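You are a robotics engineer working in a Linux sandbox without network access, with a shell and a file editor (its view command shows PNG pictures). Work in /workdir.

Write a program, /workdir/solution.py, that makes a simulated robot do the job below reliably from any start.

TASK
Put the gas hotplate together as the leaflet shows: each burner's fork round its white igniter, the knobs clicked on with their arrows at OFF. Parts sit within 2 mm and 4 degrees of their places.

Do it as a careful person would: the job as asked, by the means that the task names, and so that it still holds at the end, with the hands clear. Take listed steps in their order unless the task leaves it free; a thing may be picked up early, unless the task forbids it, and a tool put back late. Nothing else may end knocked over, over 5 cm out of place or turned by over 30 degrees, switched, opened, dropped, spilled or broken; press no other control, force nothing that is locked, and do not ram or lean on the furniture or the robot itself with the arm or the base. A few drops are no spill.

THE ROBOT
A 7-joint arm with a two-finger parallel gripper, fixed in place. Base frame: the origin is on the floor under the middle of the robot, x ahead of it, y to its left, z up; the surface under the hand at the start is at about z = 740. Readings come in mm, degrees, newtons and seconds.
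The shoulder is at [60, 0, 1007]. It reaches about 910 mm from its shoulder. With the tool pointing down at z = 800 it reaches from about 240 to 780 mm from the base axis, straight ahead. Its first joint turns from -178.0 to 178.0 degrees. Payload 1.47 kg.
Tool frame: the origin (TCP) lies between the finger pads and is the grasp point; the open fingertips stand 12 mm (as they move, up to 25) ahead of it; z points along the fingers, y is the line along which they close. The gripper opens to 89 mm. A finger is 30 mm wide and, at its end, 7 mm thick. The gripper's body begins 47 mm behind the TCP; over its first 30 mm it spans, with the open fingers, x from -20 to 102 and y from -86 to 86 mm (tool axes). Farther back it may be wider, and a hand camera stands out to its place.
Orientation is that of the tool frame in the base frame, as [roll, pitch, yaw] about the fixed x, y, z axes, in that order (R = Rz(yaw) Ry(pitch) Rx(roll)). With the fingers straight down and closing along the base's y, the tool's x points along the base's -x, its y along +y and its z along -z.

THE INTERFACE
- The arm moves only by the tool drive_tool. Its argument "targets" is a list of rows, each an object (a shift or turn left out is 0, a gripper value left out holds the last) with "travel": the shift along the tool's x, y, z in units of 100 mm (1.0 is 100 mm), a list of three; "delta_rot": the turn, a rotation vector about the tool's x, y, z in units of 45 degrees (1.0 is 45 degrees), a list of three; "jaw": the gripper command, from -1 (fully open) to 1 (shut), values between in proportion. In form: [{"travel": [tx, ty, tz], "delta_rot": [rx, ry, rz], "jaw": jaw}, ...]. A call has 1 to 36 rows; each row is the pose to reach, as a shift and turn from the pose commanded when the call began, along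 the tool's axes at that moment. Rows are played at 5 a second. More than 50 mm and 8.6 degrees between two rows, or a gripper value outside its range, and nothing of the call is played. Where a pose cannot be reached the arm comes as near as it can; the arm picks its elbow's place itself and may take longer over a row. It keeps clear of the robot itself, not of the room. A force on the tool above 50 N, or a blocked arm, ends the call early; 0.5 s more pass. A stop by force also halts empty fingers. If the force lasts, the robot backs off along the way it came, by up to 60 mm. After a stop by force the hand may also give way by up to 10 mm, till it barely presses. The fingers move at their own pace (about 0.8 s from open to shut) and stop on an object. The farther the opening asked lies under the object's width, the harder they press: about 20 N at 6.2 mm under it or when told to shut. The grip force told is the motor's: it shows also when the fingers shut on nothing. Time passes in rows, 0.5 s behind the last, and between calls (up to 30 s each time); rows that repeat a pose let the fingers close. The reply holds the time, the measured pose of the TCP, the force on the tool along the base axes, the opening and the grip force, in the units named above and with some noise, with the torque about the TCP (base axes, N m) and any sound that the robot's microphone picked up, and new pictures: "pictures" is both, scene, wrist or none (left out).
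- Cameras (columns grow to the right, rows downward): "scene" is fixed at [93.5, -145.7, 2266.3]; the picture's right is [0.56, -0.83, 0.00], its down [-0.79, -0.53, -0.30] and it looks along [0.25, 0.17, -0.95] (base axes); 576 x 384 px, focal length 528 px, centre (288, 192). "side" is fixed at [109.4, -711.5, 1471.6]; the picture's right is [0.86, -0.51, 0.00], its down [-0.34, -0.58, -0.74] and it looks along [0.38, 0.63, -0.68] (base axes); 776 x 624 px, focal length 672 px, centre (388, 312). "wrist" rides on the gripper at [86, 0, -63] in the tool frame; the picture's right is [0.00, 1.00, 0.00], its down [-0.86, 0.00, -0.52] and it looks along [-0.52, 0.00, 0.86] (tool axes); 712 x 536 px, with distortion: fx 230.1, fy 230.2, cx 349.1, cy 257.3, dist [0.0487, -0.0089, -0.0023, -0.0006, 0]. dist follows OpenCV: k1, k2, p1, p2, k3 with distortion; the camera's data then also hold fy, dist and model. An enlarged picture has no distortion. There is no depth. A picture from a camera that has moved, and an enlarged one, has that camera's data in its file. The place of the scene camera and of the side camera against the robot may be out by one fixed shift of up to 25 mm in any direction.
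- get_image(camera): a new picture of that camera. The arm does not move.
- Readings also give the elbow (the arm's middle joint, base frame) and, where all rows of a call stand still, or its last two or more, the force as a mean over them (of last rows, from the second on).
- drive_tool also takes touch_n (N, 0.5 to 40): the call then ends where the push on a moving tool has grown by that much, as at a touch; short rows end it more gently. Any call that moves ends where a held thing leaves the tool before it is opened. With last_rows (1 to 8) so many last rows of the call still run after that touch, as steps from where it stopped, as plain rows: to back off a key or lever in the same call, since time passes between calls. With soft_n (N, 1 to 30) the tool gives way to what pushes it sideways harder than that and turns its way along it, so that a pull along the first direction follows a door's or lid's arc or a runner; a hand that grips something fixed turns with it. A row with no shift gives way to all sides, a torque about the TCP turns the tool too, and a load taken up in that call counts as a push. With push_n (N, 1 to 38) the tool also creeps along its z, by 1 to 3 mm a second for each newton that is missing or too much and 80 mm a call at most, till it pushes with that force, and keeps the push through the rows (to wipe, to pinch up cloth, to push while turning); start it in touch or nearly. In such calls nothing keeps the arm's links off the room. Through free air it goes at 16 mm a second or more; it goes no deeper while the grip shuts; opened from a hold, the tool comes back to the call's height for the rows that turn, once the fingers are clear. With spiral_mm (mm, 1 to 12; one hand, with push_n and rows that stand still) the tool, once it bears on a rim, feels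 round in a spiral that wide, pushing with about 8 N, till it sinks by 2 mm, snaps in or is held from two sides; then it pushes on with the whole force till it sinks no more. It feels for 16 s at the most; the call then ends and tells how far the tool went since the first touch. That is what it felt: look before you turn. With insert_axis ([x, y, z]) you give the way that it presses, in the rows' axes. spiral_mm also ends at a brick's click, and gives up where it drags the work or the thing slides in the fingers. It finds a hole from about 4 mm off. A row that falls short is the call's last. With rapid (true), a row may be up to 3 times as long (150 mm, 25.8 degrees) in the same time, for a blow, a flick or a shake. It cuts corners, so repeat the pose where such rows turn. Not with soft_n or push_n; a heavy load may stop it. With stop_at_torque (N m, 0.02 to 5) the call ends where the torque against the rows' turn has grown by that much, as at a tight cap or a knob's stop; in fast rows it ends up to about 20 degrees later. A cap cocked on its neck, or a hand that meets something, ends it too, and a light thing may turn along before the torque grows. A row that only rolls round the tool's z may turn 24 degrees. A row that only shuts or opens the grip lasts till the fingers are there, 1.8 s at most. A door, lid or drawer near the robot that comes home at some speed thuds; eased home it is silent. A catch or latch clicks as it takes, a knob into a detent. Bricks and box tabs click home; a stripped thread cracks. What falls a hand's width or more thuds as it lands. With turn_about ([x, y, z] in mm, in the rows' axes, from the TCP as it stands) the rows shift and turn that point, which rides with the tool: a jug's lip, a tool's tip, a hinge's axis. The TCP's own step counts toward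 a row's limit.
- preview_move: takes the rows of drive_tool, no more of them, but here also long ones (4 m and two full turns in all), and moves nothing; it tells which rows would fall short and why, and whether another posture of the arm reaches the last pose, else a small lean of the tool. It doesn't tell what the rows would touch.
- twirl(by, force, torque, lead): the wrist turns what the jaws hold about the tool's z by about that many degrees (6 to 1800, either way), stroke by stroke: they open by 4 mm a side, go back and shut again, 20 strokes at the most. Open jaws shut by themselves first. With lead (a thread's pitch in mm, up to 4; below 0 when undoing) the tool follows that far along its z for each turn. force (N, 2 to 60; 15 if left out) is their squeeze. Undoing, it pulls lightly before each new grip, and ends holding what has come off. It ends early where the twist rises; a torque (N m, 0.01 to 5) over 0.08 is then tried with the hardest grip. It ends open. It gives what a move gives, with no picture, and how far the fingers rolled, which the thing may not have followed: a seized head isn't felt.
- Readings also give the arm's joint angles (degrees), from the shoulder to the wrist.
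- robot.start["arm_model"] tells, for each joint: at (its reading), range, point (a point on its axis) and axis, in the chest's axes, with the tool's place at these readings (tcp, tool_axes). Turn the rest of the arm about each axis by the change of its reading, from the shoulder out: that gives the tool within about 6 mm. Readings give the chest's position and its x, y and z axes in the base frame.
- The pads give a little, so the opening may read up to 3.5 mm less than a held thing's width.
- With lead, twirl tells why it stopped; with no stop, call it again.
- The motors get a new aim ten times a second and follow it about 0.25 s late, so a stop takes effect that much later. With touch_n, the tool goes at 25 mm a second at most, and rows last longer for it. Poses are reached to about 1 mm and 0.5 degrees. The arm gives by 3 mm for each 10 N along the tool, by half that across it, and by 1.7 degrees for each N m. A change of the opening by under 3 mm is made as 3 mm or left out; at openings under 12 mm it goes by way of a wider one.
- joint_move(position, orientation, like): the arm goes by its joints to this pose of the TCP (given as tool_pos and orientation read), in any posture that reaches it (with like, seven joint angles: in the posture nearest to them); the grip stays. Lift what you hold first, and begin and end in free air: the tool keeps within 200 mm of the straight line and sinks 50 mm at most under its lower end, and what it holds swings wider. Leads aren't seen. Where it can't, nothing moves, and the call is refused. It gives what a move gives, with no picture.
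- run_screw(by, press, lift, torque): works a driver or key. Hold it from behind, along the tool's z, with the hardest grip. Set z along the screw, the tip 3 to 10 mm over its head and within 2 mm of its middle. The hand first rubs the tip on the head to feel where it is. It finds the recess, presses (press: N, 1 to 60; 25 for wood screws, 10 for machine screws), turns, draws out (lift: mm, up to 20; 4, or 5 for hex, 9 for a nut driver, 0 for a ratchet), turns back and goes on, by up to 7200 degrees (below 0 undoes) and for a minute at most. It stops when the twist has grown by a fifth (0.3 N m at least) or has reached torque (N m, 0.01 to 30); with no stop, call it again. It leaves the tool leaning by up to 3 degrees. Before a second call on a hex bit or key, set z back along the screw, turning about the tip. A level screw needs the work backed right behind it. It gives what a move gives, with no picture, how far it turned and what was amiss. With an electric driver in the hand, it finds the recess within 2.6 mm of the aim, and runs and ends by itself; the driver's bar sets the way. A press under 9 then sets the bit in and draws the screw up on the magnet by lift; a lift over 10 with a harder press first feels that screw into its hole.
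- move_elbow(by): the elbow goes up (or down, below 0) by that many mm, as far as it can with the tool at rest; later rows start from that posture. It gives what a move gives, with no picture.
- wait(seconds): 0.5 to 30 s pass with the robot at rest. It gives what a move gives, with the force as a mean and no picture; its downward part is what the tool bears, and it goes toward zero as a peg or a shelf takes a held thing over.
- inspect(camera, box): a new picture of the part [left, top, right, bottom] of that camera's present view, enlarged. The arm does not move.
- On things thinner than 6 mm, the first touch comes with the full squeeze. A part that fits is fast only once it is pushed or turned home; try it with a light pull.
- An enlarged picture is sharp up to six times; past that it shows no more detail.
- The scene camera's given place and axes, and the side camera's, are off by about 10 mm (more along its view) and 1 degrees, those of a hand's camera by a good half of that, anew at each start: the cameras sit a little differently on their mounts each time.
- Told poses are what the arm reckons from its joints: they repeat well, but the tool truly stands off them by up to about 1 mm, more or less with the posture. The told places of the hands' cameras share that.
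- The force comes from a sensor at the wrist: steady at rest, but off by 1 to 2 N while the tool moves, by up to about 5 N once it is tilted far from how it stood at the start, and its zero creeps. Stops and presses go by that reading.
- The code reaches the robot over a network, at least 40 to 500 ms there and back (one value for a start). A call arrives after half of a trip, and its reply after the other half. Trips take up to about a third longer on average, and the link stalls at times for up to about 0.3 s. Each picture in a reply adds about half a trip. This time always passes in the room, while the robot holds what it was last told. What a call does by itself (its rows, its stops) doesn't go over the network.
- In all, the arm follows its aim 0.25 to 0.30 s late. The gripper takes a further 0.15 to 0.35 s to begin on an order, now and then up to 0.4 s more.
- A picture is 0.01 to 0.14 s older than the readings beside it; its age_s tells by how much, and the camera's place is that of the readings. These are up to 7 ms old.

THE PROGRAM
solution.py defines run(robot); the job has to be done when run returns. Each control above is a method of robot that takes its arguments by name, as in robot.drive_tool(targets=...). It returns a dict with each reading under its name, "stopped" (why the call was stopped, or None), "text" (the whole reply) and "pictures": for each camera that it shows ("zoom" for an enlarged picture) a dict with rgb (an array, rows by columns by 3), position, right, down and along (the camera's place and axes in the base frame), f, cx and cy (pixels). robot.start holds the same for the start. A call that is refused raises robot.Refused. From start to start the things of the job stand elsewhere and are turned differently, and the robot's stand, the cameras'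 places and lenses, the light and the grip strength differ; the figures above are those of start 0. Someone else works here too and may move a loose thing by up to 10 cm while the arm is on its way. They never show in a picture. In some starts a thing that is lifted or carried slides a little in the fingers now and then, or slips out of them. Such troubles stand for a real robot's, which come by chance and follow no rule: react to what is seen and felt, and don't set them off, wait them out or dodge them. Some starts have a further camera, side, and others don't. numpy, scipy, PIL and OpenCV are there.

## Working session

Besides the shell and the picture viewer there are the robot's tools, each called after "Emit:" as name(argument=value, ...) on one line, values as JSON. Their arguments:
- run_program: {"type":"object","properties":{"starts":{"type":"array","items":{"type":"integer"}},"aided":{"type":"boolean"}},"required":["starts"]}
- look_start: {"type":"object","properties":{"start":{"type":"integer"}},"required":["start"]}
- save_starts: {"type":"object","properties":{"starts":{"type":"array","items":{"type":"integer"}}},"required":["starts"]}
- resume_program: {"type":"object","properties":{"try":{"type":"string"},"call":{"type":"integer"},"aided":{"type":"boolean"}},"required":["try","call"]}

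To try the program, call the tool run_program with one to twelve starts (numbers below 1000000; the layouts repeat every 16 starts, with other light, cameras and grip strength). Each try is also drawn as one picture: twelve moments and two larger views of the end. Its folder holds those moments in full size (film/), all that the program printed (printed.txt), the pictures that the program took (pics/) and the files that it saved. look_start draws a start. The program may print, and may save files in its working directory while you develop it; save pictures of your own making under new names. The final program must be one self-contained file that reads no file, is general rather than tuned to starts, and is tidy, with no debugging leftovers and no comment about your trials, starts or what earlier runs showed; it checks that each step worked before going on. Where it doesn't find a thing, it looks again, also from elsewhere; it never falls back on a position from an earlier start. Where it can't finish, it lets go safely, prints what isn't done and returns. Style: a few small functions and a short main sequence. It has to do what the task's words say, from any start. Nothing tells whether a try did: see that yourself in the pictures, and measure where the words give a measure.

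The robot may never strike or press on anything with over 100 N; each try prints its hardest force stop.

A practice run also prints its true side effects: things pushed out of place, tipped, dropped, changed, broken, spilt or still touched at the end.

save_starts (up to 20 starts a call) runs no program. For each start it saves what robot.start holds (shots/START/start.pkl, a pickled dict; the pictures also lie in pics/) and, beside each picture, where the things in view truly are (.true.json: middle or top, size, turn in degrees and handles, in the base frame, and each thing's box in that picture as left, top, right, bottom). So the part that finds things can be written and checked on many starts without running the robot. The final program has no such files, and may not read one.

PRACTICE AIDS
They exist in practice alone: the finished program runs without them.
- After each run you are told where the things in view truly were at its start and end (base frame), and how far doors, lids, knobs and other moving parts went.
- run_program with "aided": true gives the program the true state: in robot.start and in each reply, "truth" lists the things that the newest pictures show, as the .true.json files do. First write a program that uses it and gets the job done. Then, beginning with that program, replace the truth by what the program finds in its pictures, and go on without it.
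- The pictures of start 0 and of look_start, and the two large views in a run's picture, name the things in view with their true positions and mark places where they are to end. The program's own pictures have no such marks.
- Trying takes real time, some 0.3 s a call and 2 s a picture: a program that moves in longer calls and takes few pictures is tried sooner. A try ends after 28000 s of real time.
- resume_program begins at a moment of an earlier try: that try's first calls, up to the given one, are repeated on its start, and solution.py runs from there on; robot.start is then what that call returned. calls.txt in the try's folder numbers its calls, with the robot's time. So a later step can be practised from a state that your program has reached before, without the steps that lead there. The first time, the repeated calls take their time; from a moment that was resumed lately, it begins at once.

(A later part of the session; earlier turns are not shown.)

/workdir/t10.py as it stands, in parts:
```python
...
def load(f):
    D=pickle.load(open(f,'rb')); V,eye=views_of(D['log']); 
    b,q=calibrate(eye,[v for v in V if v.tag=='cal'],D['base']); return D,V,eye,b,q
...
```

```bash
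cd /workdir && cat src/d_vision.py src/e_survey.py
```

```text
# ---------------------------------------------------------------- measuring with the hand camera

class View:
    """An enlarged (and so undistorted) picture, with the pose of the hand that took it."""

    def __init__(self, picture, eye):
        self.rgb = picture["rgb"].astype(np.float32)
        self.focal, self.centre = picture["f"], np.array([picture["cx"], picture["cy"]])
        self.eye, self.width = eye, eye.arm.width
        self.tool = told_pose(picture) @ inv(eye.told_mount)
        self.tool[:3, 3] = eye.arm.pose[:3, 3]

    @property
    def camera(self):
        return self.tool @ self.eye.mount

    def pixels(self, points):
        local = (points - self.camera[:3, 3]) @ self.camera[:3, :3]
        return self.centre + self.focal * local[..., :2] / np.maximum(local[..., 2:], 1)

    def colours(self, points, blur=0.8):
        """The colours at a table of points; blur is in pixels."""
        image = cv2.GaussianBlur(self.rgb, (0, 0), blur)
        return cv2.remap(image, self.pixels(points).astype(np.float32), None, cv2.INTER_LINEAR,
                         borderMode=cv2.BORDER_REPLICATE)

    def shows(self, points):
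        """Which points lie in the picture and not behind the hand."""
        pixels = self.pixels(points)
        free = np.all((pixels > 4) & (pixels < np.array(self.rgb.shape[1::-1]) - 5), axis=-1)
        lens = self.eye.mount[:3, 3]
        rays = (points - self.tool[:3, 3]) @ self.tool[:3, :3] - lens + 1e-9
        for low, high in hand_boxes(self.width):
            near, far = (low - 1.5 - lens) / rays, (high + 1.5 - lens) / rays
            enter, leave = np.minimum(near, far).max(axis=-1), np.maximum(near, far).min(axis=-1)
            free &= (enter > leave) | (enter > 1)
        return free

    def edges(self, shape, poses):
        """Where a shape's edges lie as seen from here, and the directions across them."""
        lens = apply(inv(poses), [self.camera[:3, 3]])
        across = unit(np.cross(shape[:, 0] - lens, shape[:, 4]))
        outermost = np.einsum("nkd,...nd->...nk", shape[:, :4], across).argmax(axis=-1)
        return apply(poses, shape[np.arange(len(shape)), outermost]), across @ np.swapaxes(poses[..., :3, :3], -1, -2)

    def contrast(self, points, across, shade, scale):
        """How strong an edge is at each of a table of points, between samples about scale mm to its sides."""
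        pixel = norm(points.mean(axis=(0, 1)) - self.camera[:3, 3]) / self.focal
        half = max(scale, 1.3 * pixel)
        step = np.subtract(*np.split(self.colours(np.hstack([points - half * across, points + half * across]),
                                                  0.6 * half / pixel), 2, axis=1))
        return norm(step, axis=-1) * (shade * step.sum(axis=-1) >= 0)


def told_pose(picture):
    pose = frame(*picture["position"])
    pose[:3, :3] = Rotation.from_matrix(np.c_[picture["right"], picture["down"], picture["along"]]).as_matrix()
    return pose


class Eye:
    """The hand camera. Its mount is its pose in the tool frame."""

    def __init__(self, robot, arm):
        self.robot, self.arm = robot, arm
        picture = robot.start["pictures"]["wrist"]
        self.lens = np.array([[picture["f"], 0, picture["cx"]], [0, picture.get("fy", picture["f"]), picture["cy"]], [0, 0, 1]])
        self.distortion = np.array(picture.get("dist", np.zeros(5)), float)
        self.size = np.array(picture["rgb"].shape[1::-1])
        self.mount = self.told_mount = inv(arm.pose) @ told_pose(picture)

    def look(self, points=None):
        """A picture that takes in these points, or the whole view."""
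        middle = half = self.size / 2
        if points is not None:
            local = apply(inv(self.arm.pose @ self.mount), points)
            rays = np.clip(local / np.maximum(local[:, 2:], 1), -1.7, 1.7)
            pixels = cv2.projectPoints(rays, np.zeros(3), np.zeros(3), self.lens, self.distortion)[0][:, 0]
            low, high = np.clip(pixels.min(axis=0), 0, self.size), np.clip(pixels.max(axis=0), 0, self.size)
            half = half * np.clip(np.max((high - low) / self.size) * 1.1, 1 / 7, 1)
            middle = np.clip((low + high) / 2, half, self.size - half)
        box = np.r_[middle - half, middle + half].round().astype(int).tolist()
        return View(self.robot.inspect(camera="wrist", box=box)["pictures"]["zoom"], self)


def extent(shape, pose, margin):
    """Points round a shape, to frame a picture of it."""
    points = shape[:, :4].reshape(-1, 3)[::3]
    return apply(pose, np.vstack([points + margin * np.array(way) for way in ((1, 0, 0), (-1, 0, 0), (0, 1, 0), (0, -1, 0))]))


def edge_score(shape, views, poses, scale):
    """For each pose, how well the shape's edges fall on edges of the pictures."""
    total = 0
    for view in views:
        seen = view.shows(view.edges(shape, poses[0])[0])
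        if seen.any():
            strength = view.contrast(*view.edges(shape[seen], poses), shape[seen, 5, 0], scale)
            total = total + np.sum(strength / (strength + 40), axis=1)
    return total + np.zeros(len(poses))


def search(shape, views, pose, spread, pivot):
    """The best pose within about a spread of this one, by random trials that close in."""
    random = np.random.default_rng(0)
    shape = shape[random.permutation(len(shape))[:160]]
    levers = norm(shape[:, 0] - pivot[:3, 3], axis=1).mean() * np.pi / 180
    reach = np.max(spread * [1, 1, 1, levers, levers, levers])
    trials, size = np.zeros((1, 6)), reach
    while True:
        trials = trials[np.arange(500) % len(trials)]
        trials[20:] += random.normal(size=(480, 6)) * np.minimum(spread, size / np.r_[1, 1, 1, levers, levers, levers])
        poses = pose @ pivot @ frames(trials) @ inv(pivot)
        score = edge_score(shape, views, poses, max(size / 3, 0.3)) - 0.5 * np.sum((trials / spread) ** 2, axis=1)
        trials = trials[np.argsort(-score)[:20]]
        if size < 0.5:
            return pose @ pivot @ frames(trials[0]) @ inv(pivot)
        size *= 0.55


def edge_offsets(shape, view, pose, reach):
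    """For each edge sample in view: its place, the direction across it, the way to the picture's edge, a weight."""
    points, across = view.edges(shape, pose)
    seen = view.shows(points)
    points, across, ways = points[seen], across[seen], np.linspace(-reach, reach, 31)
    if not seen.any():
        return points, across, np.zeros(0), np.zeros(0)
    strength = view.contrast(points[:, None] + ways[:, None] * across[:, None], across[:, None], shape[seen, 5, :1], reach / 8)
    left, mid, right = strength[:, :-2], strength[:, 1:-1], strength[:, 2:]
    peaks = mid * (mid >= left) * (mid > right)
    rows, best = np.arange(len(points)), np.argmax(peaks * np.exp(-(ways[1:-1] / reach) ** 2), axis=1)
    left, mid, right, peak = (a[rows, best] for a in (left, mid, right, peaks))
    fraction = np.clip(0.5 * (right - left) / np.maximum(2 * mid - left - right, 1e-6), -1, 1)
    return points, across, ways[best + 1] + fraction * (ways[1] - ways[0]), peak ** 2 / (peak ** 2 + 15 ** 2)


def motion_rows(points, across, pose):
    """How far edges move across themselves for small shifts and turns about a pose."""
    across = across @ pose[:3, :3]
    return np.hstack([across, np.radians(np.cross(apply(inv(pose), points), across))])


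def robust_step(rows, offsets, weights, scale, spread, so_far):
    """The change that best closes the offsets, ignoring stray ones; the total change is expected within spread."""
    step = np.zeros(len(spread))
    for _ in range(6):
        weight = weights / (1 + ((offsets - rows @ step) / scale) ** 2) / 0.6 ** 2
        step = np.linalg.solve((rows.T * weight) @ rows + np.diag(spread ** -2.0),
                               (rows.T * weight) @ offsets - so_far / spread ** 2)
    return step


def fit(shape, views, pose, spread, pivot=np.eye(4)):
    """A shape's pose, and the share of its edges that the pictures confirm.

    spread tells how far off the given pose may be: three shifts and three turns, in the pivot's frame."""
    spread = np.maximum(spread, 1e-3)
    found = search(shape, views, pose, spread, pivot)
    for reach in (1.5, 1.0, 0.8, 0.8):
        points, across, offsets, weights = map(np.concatenate, zip(*[edge_offsets(shape, v, found, reach) for v in views]))
        rows = motion_rows(points, across, found @ pivot)
        step = robust_step(rows, offsets, weights, reach / 4, spread, values_of(inv(pose @ pivot) @ found @ pivot))
        found = found @ pivot @ frames(step) @ inv(pivot)
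    confirmed = np.sum(weights * (abs(offsets - rows @ step) < 0.4))
    return found, confirmed / max(len(weights), len(shape) / 3)


def calibrate(eye, views, base):
    """Fits the camera's mount and the hotplate's pose together to views of its two plates."""
    spread, start = np.array([50, 50, 20, 0.05, 0.05, 20, 8, 8, 8, 1.5, 1.5, 1.5]), base
    for reach in (14, 10, 6, 4, 2.5, 1.5, 1.2):
        rows, offsets, weights = [], [], []
        for view in views:
            points, across, offset, weight = edge_offsets(PLATE_EDGES, view, base, reach)
            rows.append(np.hstack([motion_rows(points, across, base), -motion_rows(points, across, view.camera)]))
            offsets.append(offset)
            weights.append(weight)
        rows, offsets, weights = map(np.concatenate, (rows, offsets, weights))
        so_far = np.r_[values_of(inv(start) @ base), values_of(inv(eye.told_mount) @ eye.mount)]
        step = robust_step(rows, offsets, weights, reach / 2.5, spread, so_far)
        base, eye.mount = base @ frames(step[:6]), eye.mount @ frames(step[6:])
    return base, np.mean(weights * (abs(offsets - rows @ step) < 0.8))


# ---------------------------------------------------------------- finding things on the table
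# A map is an array over the table, with a row for each y and a column for each x.

CELL = 2
LEAFLET_SLOPE = 2.5
CORNER = np.array([100, -860])
MAP = CORNER + CELL * np.dstack(np.meshgrid(np.arange(510), np.arange(860))).astype(float)


def cells(points):
    """The maps' column and row under each point."""
    return np.clip(np.rint((points[..., :2] - CORNER) / CELL), 0, np.array(MAP.shape[1::-1]) - 1).astype(np.int32)


def ramp(values, zero, one):
    return np.clip((values - zero) / (one - zero), 0, 1)


def tints(views, height):
    """Maps of how much each place at this height looks like the table and like each kind of part."""
    points = np.dstack([MAP, np.full(MAP.shape[:2], height)])
    total, weights = 1e-6, 1e-6
    for view in views:
        bluish = view.rgb[(view.rgb[..., 2] > 1.2 * view.rgb[..., 0]) & (view.rgb[..., 2] > 60)]
        coarse = points[2::5, 2::5]
        weight = view.shows(coarse) * unit(coarse - view.camera[:3, 3])[..., 2] ** 6
        weight = cv2.resize(cv2.erode(weight, np.ones((3, 3))), MAP.shape[1::-1])[..., None]
        if len(bluish):
            total, weights = total + weight * view.colours(points, 0.5) / np.median(bluish, axis=0), weights + weight
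    colours = np.float32(total / weights * np.ones(points.shape))
    bare = np.float32((colours[..., :1] < 1.25 * colours[..., 2:]) & (abs(colours[..., 1:2] - 1.05) < 0.35))
    table = (cv2.blur(colours * bare, (70, 70)) + 0.02) / (cv2.blur(bare, (70, 70))[..., None] + 0.02)
    red, green, blue = np.moveaxis(colours / table, 2, 0)
    warmth, redness = (red - blue) / (red + blue + 0.1), ramp((red - green) / (red + green + 0.1), 0.3, 0.5)
    neutral = ramp(warmth, 0.45, 0.33)
    return {"table": ramp(warmth, 0.1, 0.06) * ramp(green, 0.3, 0.5) * (np.squeeze(weights) > 1e-4),
            "white": ramp(warmth + 0.15 * (green - 1), 0.05, 0.11) * ramp(green, 0.45, 0.65) * neutral,
            "cream": ramp(warmth, 0.1, 0.16) * ramp(green, 1, 1.25) * neutral,
            "black": ramp(green, 0.65, 0.4) * neutral,
            "brass": (1 - neutral) * (1 - redness) * ramp(green, 0.25, 0.45),
            "red": redness}


def match(inside, outside, depth, size, period):
    """The place and turn at which an outline best has one map inside it and the other round it, and its score.

    depth tells for points (x, y) how far inside the outline they lie."""
    steps = np.arange(-(size // CELL) - 8, size // CELL + 9) * CELL
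    grid = np.dstack([*np.meshgrid(steps, steps), np.zeros((len(steps),) * 2)])
    best = -1, None
    for turn in range(0, period or 1, 4):
        inward = depth((grid @ spin(turn)[:3, :3])[..., :2])
        score = 1
        for layer, zone in ((inside, inward > 0), (outside, (inward < -4) & (inward > -12))):
            score = score * cv2.filter2D(np.float32(layer), -1, np.float32(zone / zone.sum()))
        _, peak, _, (column, row) = cv2.minMaxLoc(score)
        if peak > best[0]:
            best = peak, frame(*MAP[row, column], 0, 0, 0, turn)
    return best


def deck_depth(points):
    """How far points lie inside the hotplate's bare top."""
    low, high = np.array(OUTLINE[0]), np.array(OUTLINE[2])
    rim = np.minimum(points - low, high - points).min(axis=-1)
    return np.min([rim] + [norm(points - at, axis=-1) - radius for at, radius in PLATES], axis=0)


def find_hotplate(views, height):
    cream = tints(views, height)["cream"]
    score, pose = match(cream, 1 - cream, deck_depth, 400, 360)
    if score < 0.5:
        raise Trouble("the hotplate is not to be seen")
    return raised(pose, height)


def find_part(part, views, floor, free):
    """Where a part lies on a surface, looked for where the map free is set. None if it is not there."""
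    inner, outer = part.radii
    order = np.inf if part.period == 90 else 2

    def depth(points):
        radius = norm(points, order, axis=-1)
        return np.minimum(outer - radius, radius - inner if inner else outer)

    looks = tints(views, floor + part.face)
    score, pose = match(looks[part.colour] * free, (1 - looks[part.colour] + looks["table"]) / 2,
                        depth, int(outer * 1.5), part.period % 360)
    return raised(pose, floor) if score > 0.4 else None


def table_and_leaflet(views, base):
    """A map of the table's top round the hotplate, and one of how high the leaflet stands over it."""
    blue = tints(views, base[2, 3] - DECK)["table"] > 0.5
    blue = cv2.morphologyEx(np.uint8(blue), cv2.MORPH_OPEN, np.ones((15, 15)))
    top = cv2.fillConvexPoly(np.zeros_like(blue), cv2.convexHull(cv2.findNonZero(blue)), 1)
    cv2.fillConvexPoly(top, cells(apply(base, np.c_[OUTLINE, np.zeros(4)])), 0)
    paper = cv2.morphologyEx(top & ~blue, cv2.MORPH_OPEN, np.ones((110, 15)))
    paper[MAP[..., 0] < base[0, 3] + 200] = 0
    behind = np.maximum.accumulate(cv2.dilate(paper, np.ones((15, 9))), axis=1)
    return top & ~behind, np.minimum(np.cumsum(behind, axis=1) * CELL * LEAFLET_SLOPE, 400)
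```

```bash
cd /workdir && cat src/f_job.py; cat dbg/log.py dbg/lost.py; cat lg.sh dev.py show.py build.sh
```

```text
# ---------------------------------------------------------------- the job

TABLE = 740


def solid_points(part):
    """Points on a part's outside, in its own frame."""
    points = part.shape[:, :4].reshape(-1, 3)
    return np.unique(np.vstack([points, points * (1, 1, 0)]).round(), axis=0)


def depth_in(heights, points):
    """How deep points lie under a map of heights."""
    column, row = np.moveaxis(cells(points), -1, 0)
    return heights[row, column] - points[..., 2]


class Job:
    """What is known of the hotplate, its parts and the table, and what the hand holds."""

    def __init__(self, robot):
        self.arm = Arm(robot)
        self.eye = Eye(robot, self.arm)
        self.parts = leaflet_parts()
        self.base = None
        self.table = self.leaflet = np.zeros(MAP.shape[:2])
        self.load = None        # the part in the fingers
        self.held = None        # its pose in the tool frame

    def seat(self, part):
        return self.base @ frame(*part.seat)

    def on_table(self, points):
        column, row = np.moveaxis(cells(points), -1, 0)
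        return self.table[row, column].all()

    def heights(self, margin, leave_out=()):
        """A map of how high things stand within a margin of each place."""
        if self.base is None:
            return np.full(MAP.shape[:2], TABLE + DECK + 100.0)
        table = self.base[2, 3] - DECK
        heights = np.full(MAP.shape[:2], table, np.float32)
        cv2.fillConvexPoly(heights, cells(apply(self.base, np.c_[OUTLINE, np.zeros(4)])), table + DECK)
        points = np.vstack([apply(self.base, [(*at, 37) for at in IGNITERS] + [(*at, 18) for at in (LARGE, SMALL)])]
                           + [apply(part.pose, solid_points(part)) for part in self.parts
                              if part.pose is not None and part not in leave_out])
        np.maximum.at(heights, tuple(cells(points).T[::-1]), points[:, 2])
        round_patch = cv2.getStructuringElement(cv2.MORPH_ELLIPSE, (2 * (margin // CELL) + 1,) * 2)
        return np.maximum(cv2.dilate(heights, round_patch), table + self.leaflet)


def travel(job, goal, opening=None):
    """Takes the hand, with what it holds, up, over everything on the way, and down to the goal."""
    arm = job.arm
    points = hand_points(max(arm.width, opening or 0))
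    if job.load:
        points = np.vstack([points, apply(job.held, solid_points(job.load))])
    path = np.array([arm.aim] + arm.path(goal, 28))
    needs = np.maximum(depth_in(job.heights(24, [job.load]), apply(path, points)).max(axis=1) + 20, 0)
    apart = abs(np.subtract.outer(np.arange(len(path)), np.arange(len(path))))
    lifts = np.max(needs - 25 * np.maximum(apart - 1, 0), axis=1)
    path = [raised(pose, lift) for pose, lift in zip(path, lifts)]
    rows = between(arm.aim, path[0], 25) + path + between(path[-1], goal, 25) + [goal] * 2
    if not arm.follow(rows, opening):
        raise Trouble(f"the arm did not get to its goal: {arm.reply['stopped'] or 'out of reach'}")


def look_over_table(job):
    side = np.sign(bearing(job.arm.pose)) or 1
    views = []
    for angle in np.radians([50, 25, 0, -25, -50]) * side:
        travel(job, hand_pose(SHOULDER + (420 * np.cos(angle), 420 * np.sin(angle), 55), 0, 35), WIDEST)
        views.append(job.eye.look())
    return views


def measure_hotplate(job, views):
    """Finds the hotplate and calibrates the hand camera on it."""
    base = find_hotplate(views, TABLE + DECK)
    middle, views = apply(base, [np.r_[np.add(LARGE, SMALL) / 2, 0]])[0], []
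    for roll, tilt, height in ((0, 32, 160), (-110, 0, 140), (-55, -20, 150), (0, 0, 130), (55, -20, 150), (110, 20, 150)):
        travel(job, hand_pose(middle + height * UP, roll, tilt))
        views.append(job.eye.look(extent(PLATE_EDGES, base, 15)))
    base, quality = calibrate(job.eye, views, base)
    if quality < 0.7:
        raise Trouble("the hotplate could not be measured")
    job.base = base


def find_parts(job, views):
    """Notes where the loose parts lie, largest first."""
    job.table, job.leaflet = table_and_leaflet(views, job.base)
    free = job.table.copy()
    for part in sorted(job.parts, key=lambda part: -part.radii[1]):
        if not part.done:
            part.pose = find_part(part, views, job.base[2, 3] - DECK, free)
            if part.pose is not None and part.period != 90:
                cv2.circle(free, cells(part.pose[:3, 3]), int(part.radii[1] + 6) // CELL, 0, -1)


def measure(job, part, spread, turns=(0,)):
    """Takes a picture of a part that lies about where it is thought to, and notes its true pose."""
    view = job.eye.look(extent(part.shape, part.pose, 8 + 2 * spread[0]))
    pose, quality = max((fit(part.shape, [view], part.pose @ spin(turn), spread) for turn in turns), key=lambda f: f[1])
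    if quality < 0.25:
        raise Trouble(f"the {part.name} is not where it was")
    part.pose = pose


def measure_turn(job, part):
    """Looks at a part from above to see how it is turned."""
    tilt = np.clip((norm(part.pose[:2, 3] - SHOULDER[:2]) - 400) / 12, 0, 36)
    travel(job, hand_pose(part.pose[:3, 3], 0, tilt) @ frame(-25, 0, -125), WIDEST)
    measure(job, part, (4, 4, 0.3, 0, 0, 10), range(0, 360, 24))


def grip_costs(job, part, poses):
    """How awkward each of a part's grips is with the part at each of these poses."""
    tools = np.array(poses)[:, None, None, None] @ grips(part)
    stacked = [other for other in job.parts if other.done and other.seat[:2] == part.seat[:2]]
    spots = apply(tools, hand_points(part.width + PLAY))
    clash = sum(weight * np.clip(depth_in(job.heights(margin, stacked + [part]), spots) + 2, 0, 10).sum(axis=-1)
                for margin, weight in ((4, 1), (12, 0.1)))
    return strain(tools) + strain(raised(tools, 70)) + clash + 0.03 * abs(wrist_roll(tools))


def plan(job, part, start, end, lifted=True):
    """The grip that suits the arm best at both ends of a move, the part's pose at the end, and the cost.

    Knobs, and parts that are held off their middle, are lifted only with the fingers about upright."""
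    taking, putting = grip_costs(job, part, [start, end])
    total = taking[:, None] + putting + 0.7 * TILTS
    if lifted and (any(part.hold[:2]) or part.colour == "red"):
        total += TILTS ** 2 / 6
    if part.period == 360 or not lifted:
        total[~np.eye(len(taking), dtype=bool)] = np.inf
    first, last, side, tilt = np.unravel_index(total.argmin(), total.shape)
    grip, end_grip = grips(part)[[first, last], side, tilt]
    return grip, end @ end_grip @ inv(grip), total.min()


PLAY = 12


def pick_up(job, part, grip):
    arm = job.arm
    travel(job, raised(part.pose @ grip, 60), part.width + PLAY)
    measure(job, part, (4, 4, 0.5, 0, 0, 3 if part.period else 0))
    tool = part.pose @ grip
    if not (arm.go(raised(tool, 24), step=20) and arm.go(tool, step=3, touch_n=5)):
        raise Trouble(f"the fingers met something on their way to the {part.name}")
    arm.set_fingers(0)
    if not max(part.width - 4.5, 1.5) < arm.width < part.width + 3:
        raise Trouble(f"the fingers did not close on the {part.name}")
    job.load, job.held = part, inv(arm.pose) @ part.pose


def handy_place(job, part):
    """A place to which the part can slide freely, and from which it is easily taken to its seat."""
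    heights, outline = job.heights(14, [part]), solid_points(part) * (1, 1, 0)
    shifts = [(0, 0)] + [way * np.array([np.cos(angle), np.sin(angle)]) for way in (40, 80, 120, 160, 200)
                         for angle in np.radians(bearing(part.pose) + 180 + np.array([-40, -20, 0, 20, 40]))]
    places = []
    for shift in shifts:
        swept = apply(np.array([frame(*share * np.array(shift)) for share in np.linspace(0.2, 1, 6)]) @ part.pose, outline)
        if not any(shift) or (depth_in(heights, swept).max() < 4 and job.on_table(swept)):
            places += [frame(*shift) @ part.pose @ spin(turn) for turn in ((0, 90) if part.colour == "red" else (0,))]
    return min(places, key=lambda place: plan(job, part, place, job.seat(part))[2] + 0.1 * norm(place[:2, 3] - part.pose[:2, 3]))


def slide(job, part, place):
    """Slides or turns a part on the table."""
    grip, place, _ = plan(job, part, part.pose, place, lifted=False)
    pick_up(job, part, grip)
    job.arm.follow(job.arm.path(raised(place, 1) @ inv(job.held), 10))
    let_go(job)
    measure(job, part, (4, 4, 0.5, 0, 0, 4 if part.period else 0))


def measure_load(job):
    """Notes how the part sits in the fingers."""
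    part, tool = job.load, job.arm.pose
    view = job.eye.look(extent(part.shape, tool @ job.held, 10))
    pivot = inv(job.held) @ frame(0, 0, tip_depth(part.width) - 4)
    pose, quality = fit(part.shape, [view], view.tool @ job.held, (2, 0.7, 1.5, 2, 4, 2 if part.period else 0.5), pivot)
    if quality < 0.25:
        raise Trouble(f"the {part.name} is not in the fingers")
    job.held = inv(view.tool) @ pose


def gap_over(job, place):
    return (inv(place) @ job.arm.pose @ job.held)[2, 3]


def set_down(job, place):
    """Lowers the load until it bears on its place."""
    arm, part = job.arm, job.load
    for _ in range(3):
        travel(job, raised(place, part.entry + 20) @ inv(job.held))
        measure_load(job)
        arm.go(raised(place, part.entry + 2) @ inv(job.held), step=10)
        arm.go(raised(place, -4) @ inv(job.held), step=2, touch_n=4)
        if gap_over(job, place) > 4 and arm.width > 1.5:
            arm.play([arm.aim] * 2, push_n=6, spiral_mm=3, insert_axis=(-UP @ arm.aim[:3, :3]).tolist())
        if gap_over(job, place) < 4 or arm.width < 1.5:
            return
    raise Trouble(f"the {part.name} does not go on to its seat")


def press_home(job):
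    arm = job.arm
    for force in (30, 40):
        arm.go(raised(arm.aim, -24), step=2, touch_n=force)
        if "snap" in arm.reply.get("heard", ""):
            return
    raise Trouble("the knob does not click on")


def let_go(job):
    arm = job.arm
    opening = 14
    if job.load:
        job.load.pose, opening = arm.pose @ job.held, max(job.load.width + 6, 14)
    job.load = None
    arm.set_fingers(max(opening, arm.width))
    arm.follow(between(arm.aim, raised(arm.aim, 60), 12) + [raised(arm.aim, 60)] * 2)


def seated(job, part):
    measure(job, part, (1.5, 1.5, 2, 2, 2, 2 if part.period else 0))
    error = inv(job.seat(part)) @ part.pose
    return norm(error[:2, 3]) < 2 and abs(error[2, 3]) < 2.5 and lean(error) < 3 and abs(wrap(heading(error), part.period or 1e-6)) < 3.5


def recover(job, part):
    let_go(job)
    part.pose = None


def mount(job, part):
    for _ in range(5):
        try:
            if part.pose is None:
                find_parts(job, look_over_table(job))
            if part.pose is None:
                continue
            if part.period == 360:
                measure_turn(job, part)
            if plan(job, part, part.pose, job.seat(part))[2] > 70:
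                place = handy_place(job, part)
                if not np.allclose(place, part.pose):
                    slide(job, part, place)
            grip, place, _ = plan(job, part, part.pose, job.seat(part))
            pick_up(job, part, grip)
            set_down(job, place)
            if part.colour == "red":
                press_home(job)
            let_go(job)
            if seated(job, part):
                part.done = True
                return
        except Trouble as trouble:
            print(trouble)
            recover(job, part)


def run(robot):
    job = Job(robot)
    views = look_over_table(job)
    measure_hotplate(job, views)
    find_parts(job, views)
    for part in job.parts:
        mount(job, part)
    travel(job, hand_pose(job.base[:3, 3] + 220 * UP), WIDEST)


import pickle, traceback
np.set_printoptions(precision=1,suppress=True,linewidth=200)
_G=globals(); _L=[]; _T=[]; _J=[None]; _ctx=['']
def _say(*a): _T.append(' '.join(str(x) for x in a))
def _wrap(name,after=None):
    f=_G[name]
    def g(*a,**k):
        old=_ctx[0]; _ctx[0]=name
        try: r=f(*a,**k)
        except Trouble as t:
            _say('!!',name,t); raise
        finally: _ctx[0]=old
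        if after: after(r,*a,**k)
        return r
    _G[name]=g
_look=Eye.look
class _Spy:
    def __init__(s,r): s.r=r; s.last={}
    def __getattr__(s,k): return getattr(s.r,k)
    def inspect(s,**k):
        s.last=s.r.inspect(**k); return s.last
def _truth(pose,name):
    t=[t for t in _L[-1]['truth'] or [] if t['name']==name]
    if not t: return ''
    h={'drip':7,'large burner body':15.6,'small burner body':14.5,'crown':10.5,'flame ring':8.5,'disc':7,'cap':7,'grate':33.8,'knob':13.6}
    c=apply(pose,[(0,-6.05*('body' in name),[v for k,v in h.items() if k in name][0])])[0]
    t=min(t,key=lambda t:norm(c-t['centre']))
    return 'ERR %s tilt %s'%(c-t['centre'],t.get('tilt'))+(' yaw %.1f'%wrap(heading(pose)-t['yaw'],90) if any(k in name for k in('body','knob','grate')) else '')
def look(self,points=None):
    v=_look(self,points); v.n=len(_L); j=_J[0]
    _L.append(dict(tag=_ctx[0],jpg=cv2.imencode('.png',v.rgb.astype(np.uint8))[1],focal=v.focal,centre=v.centre,tool=v.tool,width=v.width,told=self.told_mount,mount=self.mount,fits=[],truth=self.robot.last.get('truth'),time=self.robot.last.get('time'),
       base=j.base if j else None,part=_J[1] if len(_J)>1 else None))
    return v
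Eye.look=look
_fit=fit
def fit(shape,views,pose,spread,pivot=np.eye(4)):
    r=_fit(shape,views,pose,spread,pivot); _L[views[0].n]['fits'].append(dict(prior=pose,pose=r[0],q=r[1],spread=spread,pivot=pivot,n=len(shape))); return r
def _best():
    f=max(_L[-1]['fits'],key=lambda f:f['q']); return '#%d q%.2f d%s'%(len(_L)-1,f['q'],values_of(inv(f['prior']@f['pivot'])@f['pose']@f['pivot']))+' '+_truth(f['pose'],_L[-1]['part'])
_play=Arm.play
def play(self,poses,opening=None,**o):
    ok=_play(self,poses,opening,**o); r=self.reply
    extra={k:v for k,v in r.items() if k not in('stopped','text','time','tool_pos','orientation','ft_force','torque','width','gripper_force','joint angles','elbow','chest position','chest axes','pictures','truth')}
    extra={k:v for k,v in extra.items() if not k.startswith(('joints allow','mean','stopped in','stops so'))}
    st=(r['stopped'] or '').replace('stopped in row','@').replace(': the force on the tool changed by as much as was asked',' TOUCH').split('; the commanded')[0]
    _say('   .',_ctx[0],len(poses),o or '',opening,'ok' if ok else 'NO',r['tool_pos'],'e',self.pose[:3,3]-poses[-1][:3,3],'F',r['ft_force'],'T',r['torque'],'w',r['width'],'G',r['gripper_force'],'J',np.round(r['joint angles']).astype(int),st,extra or '','t',r['time'])
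    return ok
Arm.play=play
_wrap('measure',lambda r,j,p,*a:_say('  measure',_best(),values_of(p.pose)[:3]))
_wrap('measure_load',lambda r,j:_say('  load',_best()))
_wrap('plan',lambda r,j,p,*a,**k:_ctx[0]!='handy_place' and _say('  plan tilt %.0f roll %.0f -> %.0f cost %.0f'%(lean(r[0]),wrist_roll(p.pose@r[0]),wrist_roll(r[1]@r[0]),r[2])))
_wrap('handy_place',lambda r,j,p:_say('  handy',r[:2,3]-p.pose[:2,3],'%.0f'%wrap(heading(r)-heading(p.pose))))
_wrap('set_down',lambda r,j,p,*a:_say('  down',values_of(inv(p)@j.arm.pose@j.held)))
_wrap('seated',lambda r,j,p:_say('  seated',r,values_of(inv(j.seat(p))@p.pose)))
_wrap('measure_hotplate',lambda r,j,*a:_say('base',values_of(j.base),values_of(inv(j.eye.told_mount)@j.eye.mount)))
_wrap('find_parts',lambda r,j,*a:_say('found',[None if p.pose is None else p.pose[:2,3].round().astype(int).tolist() for p in j.parts]))
for _n in('travel','pick_up','let_go','press_home','look_over_table','slide'):
    if _n in _G: _wrap(_n)
_mount=mount
def mount(j,p):
    _J[:]=[j,p.name]; _say('==',p.name); return _mount(j,p)
_run=run
def run(robot):
    try: _run(_Spy(robot))
    except Exception: print(traceback.format_exc())
    pickle.dump(_L,open('log.pkl','wb')); open('log.txt','w').write('\n'.join(_T)+'\n')

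def recover(job,part):
    arm=job.arm; at=(arm.pose@job.held if job.load else part.pose)[:3,3].copy(); was=job.load is not None
    _say('  RECOVER loaded',was,'width',arm.width,'at',at)
    if was and arm.width>1.5:
        arm.go(raised(arm.aim,-100),step=3,touch_n=4)
    let_go(job); part.pose=None; _ctx[0]='lost'
    spot=np.r_[at[:2],770]; far=np.clip((norm(spot[:2]-SHOULDER[:2])-400)/12,0,36)
    for roll,tilt in ((0,far+8),(-50,far/2),(50,far/2)):
        travel(job,hand_pose(spot,0,tilt)@frame(0,0,0,0,0,roll)@frame(-25,0,-190),WIDEST)
        job.eye.look(spot+np.array([(x,y,z) for x in(-1,1) for y in(-1,1) for z in(-.1,.2)])*(90+part.radii[1]))
    t=[t for t in _L[-1]['truth'] if t['name']==part.name]
    if t:
        t=min(t,key=lambda t:norm(at[:2]-t['centre'][:2])); _say('  LOST #%d'%(len(_L)-1),t)
        if t['tilt']<3: part.pose=frame(*t['centre'][:2],t['foot_top_z'][0],0,0,t['yaw'])@frame(0,6*('body' in part.name))
    _ctx[0]=''
#!/bin/bash
# lg.sh RUNDIR_PREFIX 'from' 'to'
awk "/$2/{f=1} f{print} f&&/$3/&&!/$2/{exit}" runs/$1*/log.txt | sed -e 's/ J \[[^]]*\]//' -e 's/  */ /g' -e "s/'//g" | cut -c1-${4:-230}
import glob,json,pickle,cv2,numpy as np,types,sys
from sheet import sheet
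S=types.ModuleType('S'); sys.modules['S']=S
exec(''.join(open(f).read() for f in sorted(glob.glob('/workdir/src/[a-y]*.py'))),S.__dict__)
globals().update({k:v for k,v in S.__dict__.items() if not k.startswith('__')})
class FakeArm: width=88.7
class FakeEye:
    def __init__(s,told,mount=None): s.told_mount=told; s.mount=told if mount is None else mount; s.arm=FakeArm()
def eye_of(start):
    a=FakeArm(); S.Arm.note(a,start); return FakeEye(inv(a.pose)@told_pose(start['pictures']['wrist']))
def overlay(v,shape,pose,im=None,col=(0,255,0),gamma=1):
    if im is None: im=np.ascontiguousarray((255*(v.rgb[...,::-1]/255)**gamma).astype(np.uint8))
    P,n=v.edges(shape,pose); ok=v.shows(P)
    for u in v.pixels(P)[ok]: cv2.circle(im,(int(round(u[0]*16)),int(round(u[1]*16))),18,col,-1,cv2.LINE_AA,4)
    return im
def txt(im,t,y=22):
    cv2.putText(im,t,(4,y),0,.7,(0,0,0),4); cv2.putText(im,t,(4,y),0,.7,(0,255,255),1); return im
np.set_printoptions(precision=2,suppress=True,linewidth=170)
PARTS={p.name:p for p in leaflet_parts()}
def load_run(d):
    L=pickle.load(open(glob.glob(f'/workdir/runs/{d}*/log.pkl')[0],'rb')); out=[]
    eye=FakeEye(L[0]['told'],L[-1]['mount'])
    for k,l in enumerate(L):
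        v=View.__new__(View); v.rgb=cv2.imdecode(l['jpg'],1).astype(np.float32); v.focal=l['focal']; v.centre=l['centre']; v.tool=l['tool']; v.width=l['width']; v.eye=eye
        v.tag=l['tag']; v.part=PARTS.get(l['part']); v.base=l['base']; v.fits=l['fits']; v.n=k; v.fit=max(l['fits'],key=lambda f:f['q']) if l['fits'] else None; out.append(v)
    return out
def show(V,ids,cols=4,w=2000,gamma=.8,out='v/a.png'):
    ims=[]
    for k in ids:
        v=V[k]; im=np.ascontiguousarray((255*(v.rgb[...,::-1]/255)**gamma).astype(np.uint8))
        if v.fit:
            sh=v.part.shape if v.part is not None and len(v.part.shape)==v.fit['n'] else S.FITTING_EDGES if v.fit['n']==len(S.FITTING_EDGES) else None
            if sh is not None: overlay(v,sh,v.fit['pose'],im)
        ims.append(txt(im,'%d %s %s'%(k,v.tag,'%.2f'%v.fit['q'] if v.fit else '')))
    cv2.imwrite(out,sheet(ims,cols,w))
from dev import *
V=load_run(sys.argv[1]); ids=[int(a) for a in sys.argv[2:]]
c=min(len(ids),4 if len(ids)>9 else 3); show(V,ids,c,min(2000,712*c))
#!/bin/bash
cd /workdir; cat src/[a-y]*.py "$@" > solution.py; python -m py_compile solution.py && wc -l solution.py
```

```bash
cd /workdir && ls runs | tail -12; ls runs/015_start21; grep -n "RECOVER\|LOST\|!!" runs/015_start*/log.txt | cut -c1-420
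```

```text
010_start43
011_start17
012_start17
012_start18
013_start27
014_start43
015_start18
015_start21
015_start22
015_start25
015_start29
015_start43
calls.txt
film
film.png
log.pkl
log.txt
pics
printed.txt
solution.py
runs/015_start21/log.txt:202:!! travel the arm did not get to its goal: stopped in row 1: the arm was blocked (forearm on the robot's body); the commanded pose is now the measured one
runs/015_start21/log.txt:203:!! set_down the arm did not get to its goal: stopped in row 1: the arm was blocked (forearm on the robot's body); the commanded pose is now the measured one
runs/015_start21/log.txt:204:  RECOVER loaded True width 7.2 at [442.6 175.2 818.1]
runs/015_start21/log.txt:209:!! travel the arm did not get to its goal: stopped in row 6: the arm was blocked (arm near the robot's body); the commanded pose is now the measured one
runs/015_start22/log.txt:114:!! travel the arm did not get to its goal: stopped in row 6: the held thing left the tool; the commanded pose is now the measured one
runs/015_start22/log.txt:115:!! set_down the arm did not get to its goal: stopped in row 6: the held thing left the tool; the commanded pose is now the measured one
runs/015_start22/log.txt:116:  RECOVER loaded True width 0.0 at [612.9  87.4 831.5]
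runs/015_start22/log.txt:122:  LOST #31 {'name': 'large flame ring', 'centre': [647.0, 98.0, 748.0], 'size': [96.0, 96.0, 17.0], 'yaw': -99.0, 'tilt': 0, 'foot_top_z': [740.0, 757.0]}
runs/015_start22/log.txt:131:!! travel the arm did not get to its goal: stopped in row 11: the held thing left the tool; the commanded pose is now the measured one
runs/015_start22/log.txt:132:!! set_down the arm did not get to its goal: stopped in row 11: the held thing left the tool; the commanded pose is now the measured one
runs/015_start22/log.txt:133:  RECOVER loaded True width 0.0 at [513.9 121.2 880.4]
runs/015_start22/log.txt:139:  LOST #35 {'name': 'large flame ring', 'centre': [665.0, 157.0, 748.0], 'size': [96.0, 96.0, 17.0], 'yaw': -97.0, 'tilt': 180, 'foot_top_z': [740.0, 757.0]}
runs/015_start22/log.txt:154:!! travel the arm did not get to its goal: stopped in row 6: the held thing left the tool; the commanded pose is now the measured one
runs/015_start22/log.txt:155:!! set_down the arm did not get to its goal: stopped in row 6: the held thing left the tool; the commanded pose is now the measured one
runs/015_start22/log.txt:156:  RECOVER loaded True width 0.0 at [599.4 149.9 831.1]
runs/015_start22/log.txt:162:  LOST #44 {'name': 'large flame ring', 'centre': [630.0, 134.0, 748.0], 'size': [96.0, 96.0, 17.0], 'yaw': -38.0, 'tilt': 180, 'foot_top_z': [740.0, 757.0]}
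runs/015_start25/log.txt:141:!! travel the arm did not get to its goal: out of reach
runs/015_start25/log.txt:142:!! pick_up the arm did not get to its goal: out of reach
runs/015_start25/log.txt:143:  RECOVER loaded False width 48.1 at [340.  654.  740.2]
runs/015_start25/log.txt:148:!! travel the arm did not get to its goal: out of reach
runs/015_start29/log.txt:59:!! travel the arm did not get to its goal: stopped in row 9: the held thing left the tool; the commanded pose is now the measured one
runs/015_start29/log.txt:60:!! set_down the arm did not get to its goal: stopped in row 9: the held thing left the tool; the commanded pose is now the measured one
runs/015_start29/log.txt:61:  RECOVER loaded True width 0.0 at [602.3 171.4 846.8]
runs/015_start29/log.txt:67:  LOST #21 {'name': 'large burner body', 'centre': [665.0, 169.0, 756.0], 'size': [100.0, 112.0, 32.0], 'yaw': -44.0, 'tilt': 0, 'foot_top_z': [740.0, 771.0]}
runs/015_start29/log.txt:95:!! pick_up the fingers met something on their way to the large burner body
runs/015_start29/log.txt:96:  RECOVER loaded False width 29.7 at [503.5 146.8 806.4]
runs/015_start29/log.txt:102:  LOST #30 {'name': 'large burner body', 'centre': [497.0, 147.0, 826.0], 'size': [100.0, 112.0, 32.0], 'yaw': -82.0, 'tilt': 14, 'foot_top_z': [796.0, 857.0]}
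runs/015_start29/log.txt:310:!! travel the arm did not get to its goal: stopped in row 25: the held thing left the tool; the commanded pose is now the measured one
runs/015_start29/log.txt:311:!! set_down the arm did not get to its goal: stopped in row 25: the held thing left the tool; the commanded pose is now the measured one
runs/015_start29/log.txt:312:  RECOVER loaded True width 0.0 at [365.2  50.5 855.4]
runs/015_start29/log.txt:318:  LOST #78 {'name': 'red gas knob', 'centre': [369.0, -5.0, 814.0], 'size': [33.0, 34.0, 27.0], 'yaw': -111.0, 'tilt': 0, 'foot_top_z': [800.0, 827.0]}
runs/015_start43/log.txt:38:!! pick_up the fingers met something on their way to the small drip ring
runs/015_start43/log.txt:39:  RECOVER loaded False width 14.0 at [ 358.  -378.   739.7]
runs/015_start43/log.txt:45:  LOST #17 {'name': 'small drip ring', 'centre': [328.0, -337.0, 747.0], 'size': [134.0, 134.0, 14.0], 'yaw': -72.0, 'tilt': 0, 'foot_top_z': [740.0, 754.0]}
```

```bash
cd /workdir && awk '/== large grate/{f=1} f{print}' runs/015_start21/log.txt | head -50 | sed -e 's/  */ /g' | cut -c1-330
```

```text
== large grate
 plan tilt 12 roll -13 -> -30 cost 34
 plan tilt 12 roll -13 -> -30 cost 34
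 . travel 25 19 ok [591.6, 467.0, 877.2] e [ 0.3 0.5 -1.5] F [-0.3, -0.4, 0.0] T [0.02, -0.05, 0.0] w 18.9 G 0.0 J [-101 -89 74 66 98 93 -15] t 316.2
 measure #43 q0.86 d[ 2. -0.8 0.2 -0. 0. -0.1] ERR [ 0.1 -0.7 0.3] tilt 0 yaw -0.1 [630.1 486.3 740.5]
 . pick_up 2 None ok [593.1, 467.4, 842.9] e [-0.3 0.6 0.1] F [-0.4, -0.4, 0.1] T [0.03, -0.07, 0.0] w 18.9 G 0.1 J [-100 -92 77 68 100 90 -15] t 317.4
 . pick_up 9 {'touch_n': 5} None ok [593.7, 466.5, 817.9] e [ 0.3 -0.3 -0.9] F [-0.5, -0.5, -0.1] T [0.04, -0.08, 0.0] w 18.9 G 0.1 J [-100 -95 77 69 102 89 -15] t 319.8
 . pick_up 3 0 ok [593.6, 466.7, 817.8] e [ 0.2 -0. -0.8] F [-0.9, 0.2, -0.1] T [0.04, -0.07, 0.01] w 6.8 G 28.0 J [-100 -95 77 69 102 89 -15] t 321.4
 . travel 20 None ok [406.2, 188.8, 912.8] e [-1.1 -0.3 -0.9] F [-0.5, -0.6, -5.4] T [0.05, 0.05, 0.0] w 6.8 G 28.0 J [-64 -97 64 139 79 101 -22] t 326.0
 load #44 q0.48 d[ -2.3 -0.3 2.1 1.2 -15.4 0.5] ERR [-0.7 0.4 -3.4] tilt 16 yaw -0.5
 . set_down 3 None NO [402.6, 189.8, 902.2] e [-0.4 0.4 5.5] F [-4.1, 0.5, -2.6] T [0.16, 0.09, -0.01] w 6.8 G 28.2 J [ -58 -116 65 148 91 103 -19] {'out of reach, approached as far as the arm can': "row 3 (row 3: the arm would meet the robot's body; short by 5.0 mm and 5.0 degrees)"} t 327.7
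 . set_down 14 {'touch_n': 4} None NO [402.6, 189.8, 902.2] e [-0.4 0.4 27.5] F [-3.7, 0.7, -3.0] T [0.16, 0.06, -0.01] w 6.8 G 27.6 J [ -58 -116 65 148 91 103 -19] {'out of reach, approached as far as the arm can': "row 2 (row 2: the arm would meet the robot's body; short by 3.0 mm and 1.0 degrees)"} t 328.7
 . set_down 2 {'push_n': 6, 'spiral_mm': 3, 'insert_axis': [-0.3859060423243187, -0.011270648609434112, 0.9224692401253846]} None NO [403.2, 178.2, 899.6] e [ 0.6 -11.6 -2.6] F [-0.7, -0.3, -4.7] T [0.21, -0.06, 0.1] w 7.2 G 28.2 J [-49 -93 71 150 81 80 -19] @ 1: the arm was blocked (forearm on the robot's body) {'the forearm le
 . travel 10 None NO [402.9, 175.8, 899.7] e [ -0.1 -13.6 -15. ] F [-1.0, 0.2, -4.0] T [0.17, -0.06, 0.1] w 7.2 G 27.8 J [-49 -93 71 150 81 80 -19] @ 1: the arm was blocked (forearm on the robot's body) {'the forearm leant on something, up to 46 N': '', 'hardest press of base, trunk or arm so far': '192 N'} t 332.0
!! travel the arm did not get to its goal: stopped in row 1: the arm was blocked (forearm on the robot's body); the commanded pose is now the measured one
!! set_down the arm did not get to its goal: stopped in row 1: the arm was blocked (forearm on the robot's body); the commanded pose is now the measured one
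 RECOVER loaded True width 7.2 at [442.6 175.2 818.1]
 . 34 {'touch_n': 4} None NO [402.0, 176.2, 897.7] e [-0.9 0.4 98. ] F [-0.4, 0.1, -5.0] T [0.06, 0.02, 0.07] w 6.8 G 28.1 J [-49 -93 71 150 82 80 -19] @ 2: the arm was blocked {'the forearm leant on something, up to 39 N': '', 'hardest press of base, trunk or arm so far': '192 N'} t 332.9
 . let_go 3 14 NO [402.3, 176.1, 898.2] e [ 0.3 -0.1 0.5] F [-0.3, -0.5, 0.4] T [0.03, -0.02, 0.02] w 13.3 G 0.0 J [-49 -92 71 150 82 80 -19] @ 1: the arm was blocked (hand on something outside) {'hardest press of base, trunk or arm so far': '192 N'} t 333.5
 . let_go 7 None NO [402.2, 175.7, 919.5] e [ -0.1 -0.4 -38.7] F [-0.4, -0.5, -0.2] T [0.03, -0.07, 0.03] w 13.7 G 0.0 J [-51 -93 67 149 79 83 -20] @ 4: the arm was blocked (arm near the robot's body) {'hardest press of base, trunk or arm so far': '192 N'} t 334.7
 . travel 11 89 NO [398.4, 167.1, 930.9] e [ 7.4 15.5 -22.1] F [-0.4, -0.1, 0.1] T [-0.01, -0.06, 0.01] w 88.8 G 0.1 J [-55 -89 63 147 76 88 -32] @ 6: the arm was blocked (arm near the robot's body) {'hardest press of base, trunk or arm so far': '192 N'} t 337.4
!! travel the arm did not get to its goal: stopped in row 6: the arm was blocked (arm near the robot's body); the commanded pose is now the measured one
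```

```bash
cd /workdir && for s in 21 25; do echo "--- $s"; grep -E "^==|\. (travel|look)" runs/015_start$s/log.txt | sed -E 's/ +/ /g' | sed -E 's/^ \. travel ([0-9]+) [^ ]+ (ok|NO) (\[[^]]*\]).* J (\[[^]]*\]) ?(.*) t .*/\2 \3 \4 \5/' | cut -c1-250; done
```

```text
--- 21
ok [329.7, 321.3, 1061.8] [ 43 -37 6 148 7 34 -6] 
ok [440.5, 177.3, 1062.4] [ 25 -36 0 148 0 33 0] 
ok [479.8, 0.0, 1062.4] [ 7 -36 -7 148 -8 34 6] 
ok [440.3, -177.9, 1062.1] [-11 -37 -13 147 -15 34 11] 
ok [329.8, -321.7, 1062.5] [-29 -38 -18 147 -22 36 16] 
ok [441.4, 69.0, 959.5] [ 15 -35 -6 163 -9 20 6] 
ok [441.8, 68.4, 940.1] [-13 -15 22 136 6 58 105] 
ok [442.2, 69.1, 950.2] [ -8 -4 10 123 16 75 40] 
ok [441.7, 68.2, 930.0] [ -2 -13 12 137 3 56 -3] 
ok [442.2, 68.1, 949.7] [ 4 -4 14 124 -14 75 -42] 
ok [442.0, 68.9, 950.4] [ 8 -7 -7 128 18 71 -127] 
== large drip ring
ok [282.1, 482.1, 828.6] [ 40 24 27 113 -15 47 6] 
ok [393.9, 255.7, 887.3] [ 20 -3 17 134 1 49 -2] 
== small drip ring
ok [330.2, -326.0, 829.5] [-24 5 -26 137 3 39 -3] 
ok [418.6, -107.7, 887.3] [ -7 -12 -9 143 -3 48 7] 
== large burner body
ok [630.9, 175.7, 847.0] [ 10 22 7 119 -7 18 5] 
ok [700.0, 195.8, 846.0] [13 47 6 68 -4 65 8] 
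ok [448.2, 188.8, 890.1] [ 5 -1 21 132 1 50 -63] 
== small burner body
ok [754.7, -216.3, 827.0] [ -6 44 -10 94 28 10 -21] 
ok [835.5, -244.3, 847.8] [-15 58 -4 65 24 22 -29] 
ok [445.1, -55.0, 893.6] [ -70 14 48 121 19 76 -137] 
== inner flame crown
ok [448.8, 592.1, 832.9] [-91 -62 123 71 57 62 -29] 
ok [448.9, 188.2, 890.8] [-54 -36 76 140 50 49 -39] 
== large flame ring
ok [686.2, 92.4, 833.5] [-134 -56 122 80 48 71 -26] 
ok [427.6, 225.2, 901.4] [-58 -30 83 129 35 60 -24] 
== small flame ring
ok [765.0, -367.6, 831.9] [-175 -75 116 62 79 46 -28] 
ok [439.3, -44.2, 889.5] [-67 -71 78 157 74 44 -4] 
== inner burner disc
ok [331.0, 615.8, 828.5] [-80 -93 73 62 101 104 -31] 
ok [448.3, 188.0, 895.6] [-81 -92 68 124 79 109 -55] 
== black ring cap
ok [707.3, -111.9, 834.8] [-151 -86 84 69 88 97 -30] 
ok [461.0, 148.7, 909.0] [-86 -89 67 124 76 108 -51] 
== small burner disc
ok [634.2, -204.8, 826.3] [-150 -85 85 86 86 95 -36] 
ok [440.2, -47.8, 890.3] [-105 -89 69 134 74 104 -49] 
== large grate
ok [591.6, 467.0, 877.2] [-101 -89 74 66 98 93 -15] 
ok [406.2, 188.8, 912.8] [-64 -97 64 139 79 101 -22] 
NO [402.9, 175.8, 899.7] [-49 -93 71 150 81 80 -19] @ 1: the arm was blocked (forearm on the robot's body) {'the forearm leant on something, up to 46 N': '', 'hardest press of base, trunk or arm so far': '192 N'}
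NO [398.4, 167.1, 930.9] [-55 -89 63 147 76 88 -32] @ 6: the arm was blocked (arm near the robot's body) {'hardest press of base, trunk or arm so far': '192 N'}
--- 25
ok [330.1, 321.4, 1062.2] [ 26 -39 21 147 25 37 -19] 
ok [440.8, 177.8, 1061.6] [ 9 -37 14 147 18 35 -13] 
ok [479.7, -0.3, 1061.8] [ -9 -36 8 148 9 34 -7] 
ok [440.0, -177.7, 1062.5] [-26 -36 1 148 1 33 -1] 
ok [329.4, -321.6, 1062.0] [-44 -36 -5 148 -6 34 5] 
ok [471.7, 56.7, 960.1] [ 9 -28 -1 158 -2 18 2] 
ok [472.2, 56.0, 940.1] [-20 -10 26 131 5 58 106] 
ok [472.3, 56.3, 949.9] [-17 1 17 118 15 76 42] 
ok [471.5, 56.6, 930.5] [-12 -8 19 132 3 56 -2] 
ok [472.2, 56.8, 950.0] [ -6 2 22 117 -15 76 -41] 
ok [471.9, 56.3, 949.7] [ -7 -2 6 122 19 71 -127] 
== large drip ring
ok [268.0, 445.7, 829.8] [ 24 20 43 122 -20 44 9] 
ok [429.1, 256.4, 888.0] [ 4 3 32 128 -2 50 6] 
== small drip ring
ok [292.3, -310.8, 829.1] [-38 -2 -16 144 -1 38 -2] 
ok [450.8, -117.0, 887.3] [-18 -5 2 137 0 48 3] 
== large burner body
ok [647.7, 244.9, 840.7] [ 9 28 13 112 -19 15 14] 
ok [721.4, 277.1, 847.3] [ 10 50 20 69 -16 52 -6] 
ok [472.9, 181.3, 891.8] [ 19 -1 9 132 -16 45 78] 
== small burner body
ok [668.1, -203.7, 839.7] [-22 28 3 112 -5 14 4] 
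ok [741.6, -231.8, 846.3] [-19 49 1 68 -3 51 8] 
ok [473.6, -54.1, 890.1] [ -45 -1 32 131 14 55 -121] 
== inner flame crown
ok [434.7, 589.9, 834.2] [ 37 49 29 77 -28 49 12] 
ok [470.9, 181.8, 891.8] [ -1 -6 25 140 3 33 2] 
== large flame ring
ok [695.4, 85.7, 834.6] [ -2 42 14 80 -10 59 3] 
ok [486.8, 141.7, 902.5] [ -2 1 21 127 -1 52 -1] 
== small flame ring
ok [838.9, -227.0, 830.6] [-32 61 22 67 17 18 -52] 
ok [465.1, -48.6, 887.7] [ -8 5 33 148 94 -42 -40] 
== inner burner disc
NO [357.6, 564.5, 844.2] [ 53 77 69 28 109 -77 -157] {'out of reach, approached as far as the arm can': 'row 25 (row 25: the arm is stretched; short by 9.0 mm and 1.0 degrees)'}
ok [290.0, 537.4, 912.9] [ 33 32 52 98 126 -36 -136] 
NO [312.8, 565.9, 932.2] [ 37 74 96 58 94 -83 -176] {'out of reach, approached as far as the arm can': 'row 9 (row 9: joint 7 at its end (1 is at the shoulder); short by 10.0 mm and 7.0 degrees)'}
```

```bash
cd /workdir && python -c "
import pickle
s=pickle.load(open('shots/0/start.pkl','rb'))
print(s.keys())
import json
print(json.dumps(s['arm_model'],default=str))
print(s['text'])
"; ls shots | head -30
```

```text
dict_keys(['stopped', 'text', 'time', 'tool_pos', 'orientation', 'ft_force', 'torque', 'width', 'gripper_force', 'joint angles', 'elbow', 'chest position', 'chest axes', 'pictures', 'arm_model'])
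{"at": [65.69, -15.94, -30.57, 115.71, -8.16, 78.17, -142.19], "range": [[-175.0, 175.0], [-116.0, 118.0], [-175.0, 175.0], [-3.0, 181.0], [-175.0, 175.0], [-95.0, 178.0], [-175.0, 175.0]], "point": [[60.0, 0.0, 0.0], [60.0, 0.0, 0.0], [26.9, -73.3, 281.7], [69.1, -44.7, 294.2], [353.3, 161.6, 299.3], [353.3, 161.6, 299.3], [413.4, 208.2, 202.4]], "axis": [[0.0, 0.0, 1.0], [-0.9114, 0.4116, 0.0], [-0.113, -0.2502, 0.9616], [-0.5834, 0.8001, 0.1397], [0.7737, 0.5997, -0.2042], [-0.6125, 0.7905, 0.0008], [0.0002, 0.0011, -1.0]], "slides": [false, false, false, false, false, false, false], "tcp": [413.4, 208.4, 52.6], "tool_axes": [[-1.0, 0.0007, -0.0002], [0.0007, 1.0, 0.0011], [0.0002, 0.0011, -1.0]]}
time: 0.0
tool_pos: [413.2, 208.6, 1059.7]
orientation: [179.9, 0.0, 180.0]
ft_force: [0.0, 0.0, 0.0]
torque: [0.0, 0.0, 0.0]
width: 89.0
gripper_force: 0.0
joint angles: [65.7, -15.9, -30.6, 115.7, -8.2, 78.2, -142.2]
elbow: [69.1, -45.1, 1301.0]
chest position: [0.1, 0.1, 1006.9]
chest axes: [[1.0, 0.0004, 0.0], [-0.0004, 1.0, 0.0], [0.0, 0.0, 1.0]]
0
1
10
11
12
13
14
15
2
3
4
5
6
7
8
9
```

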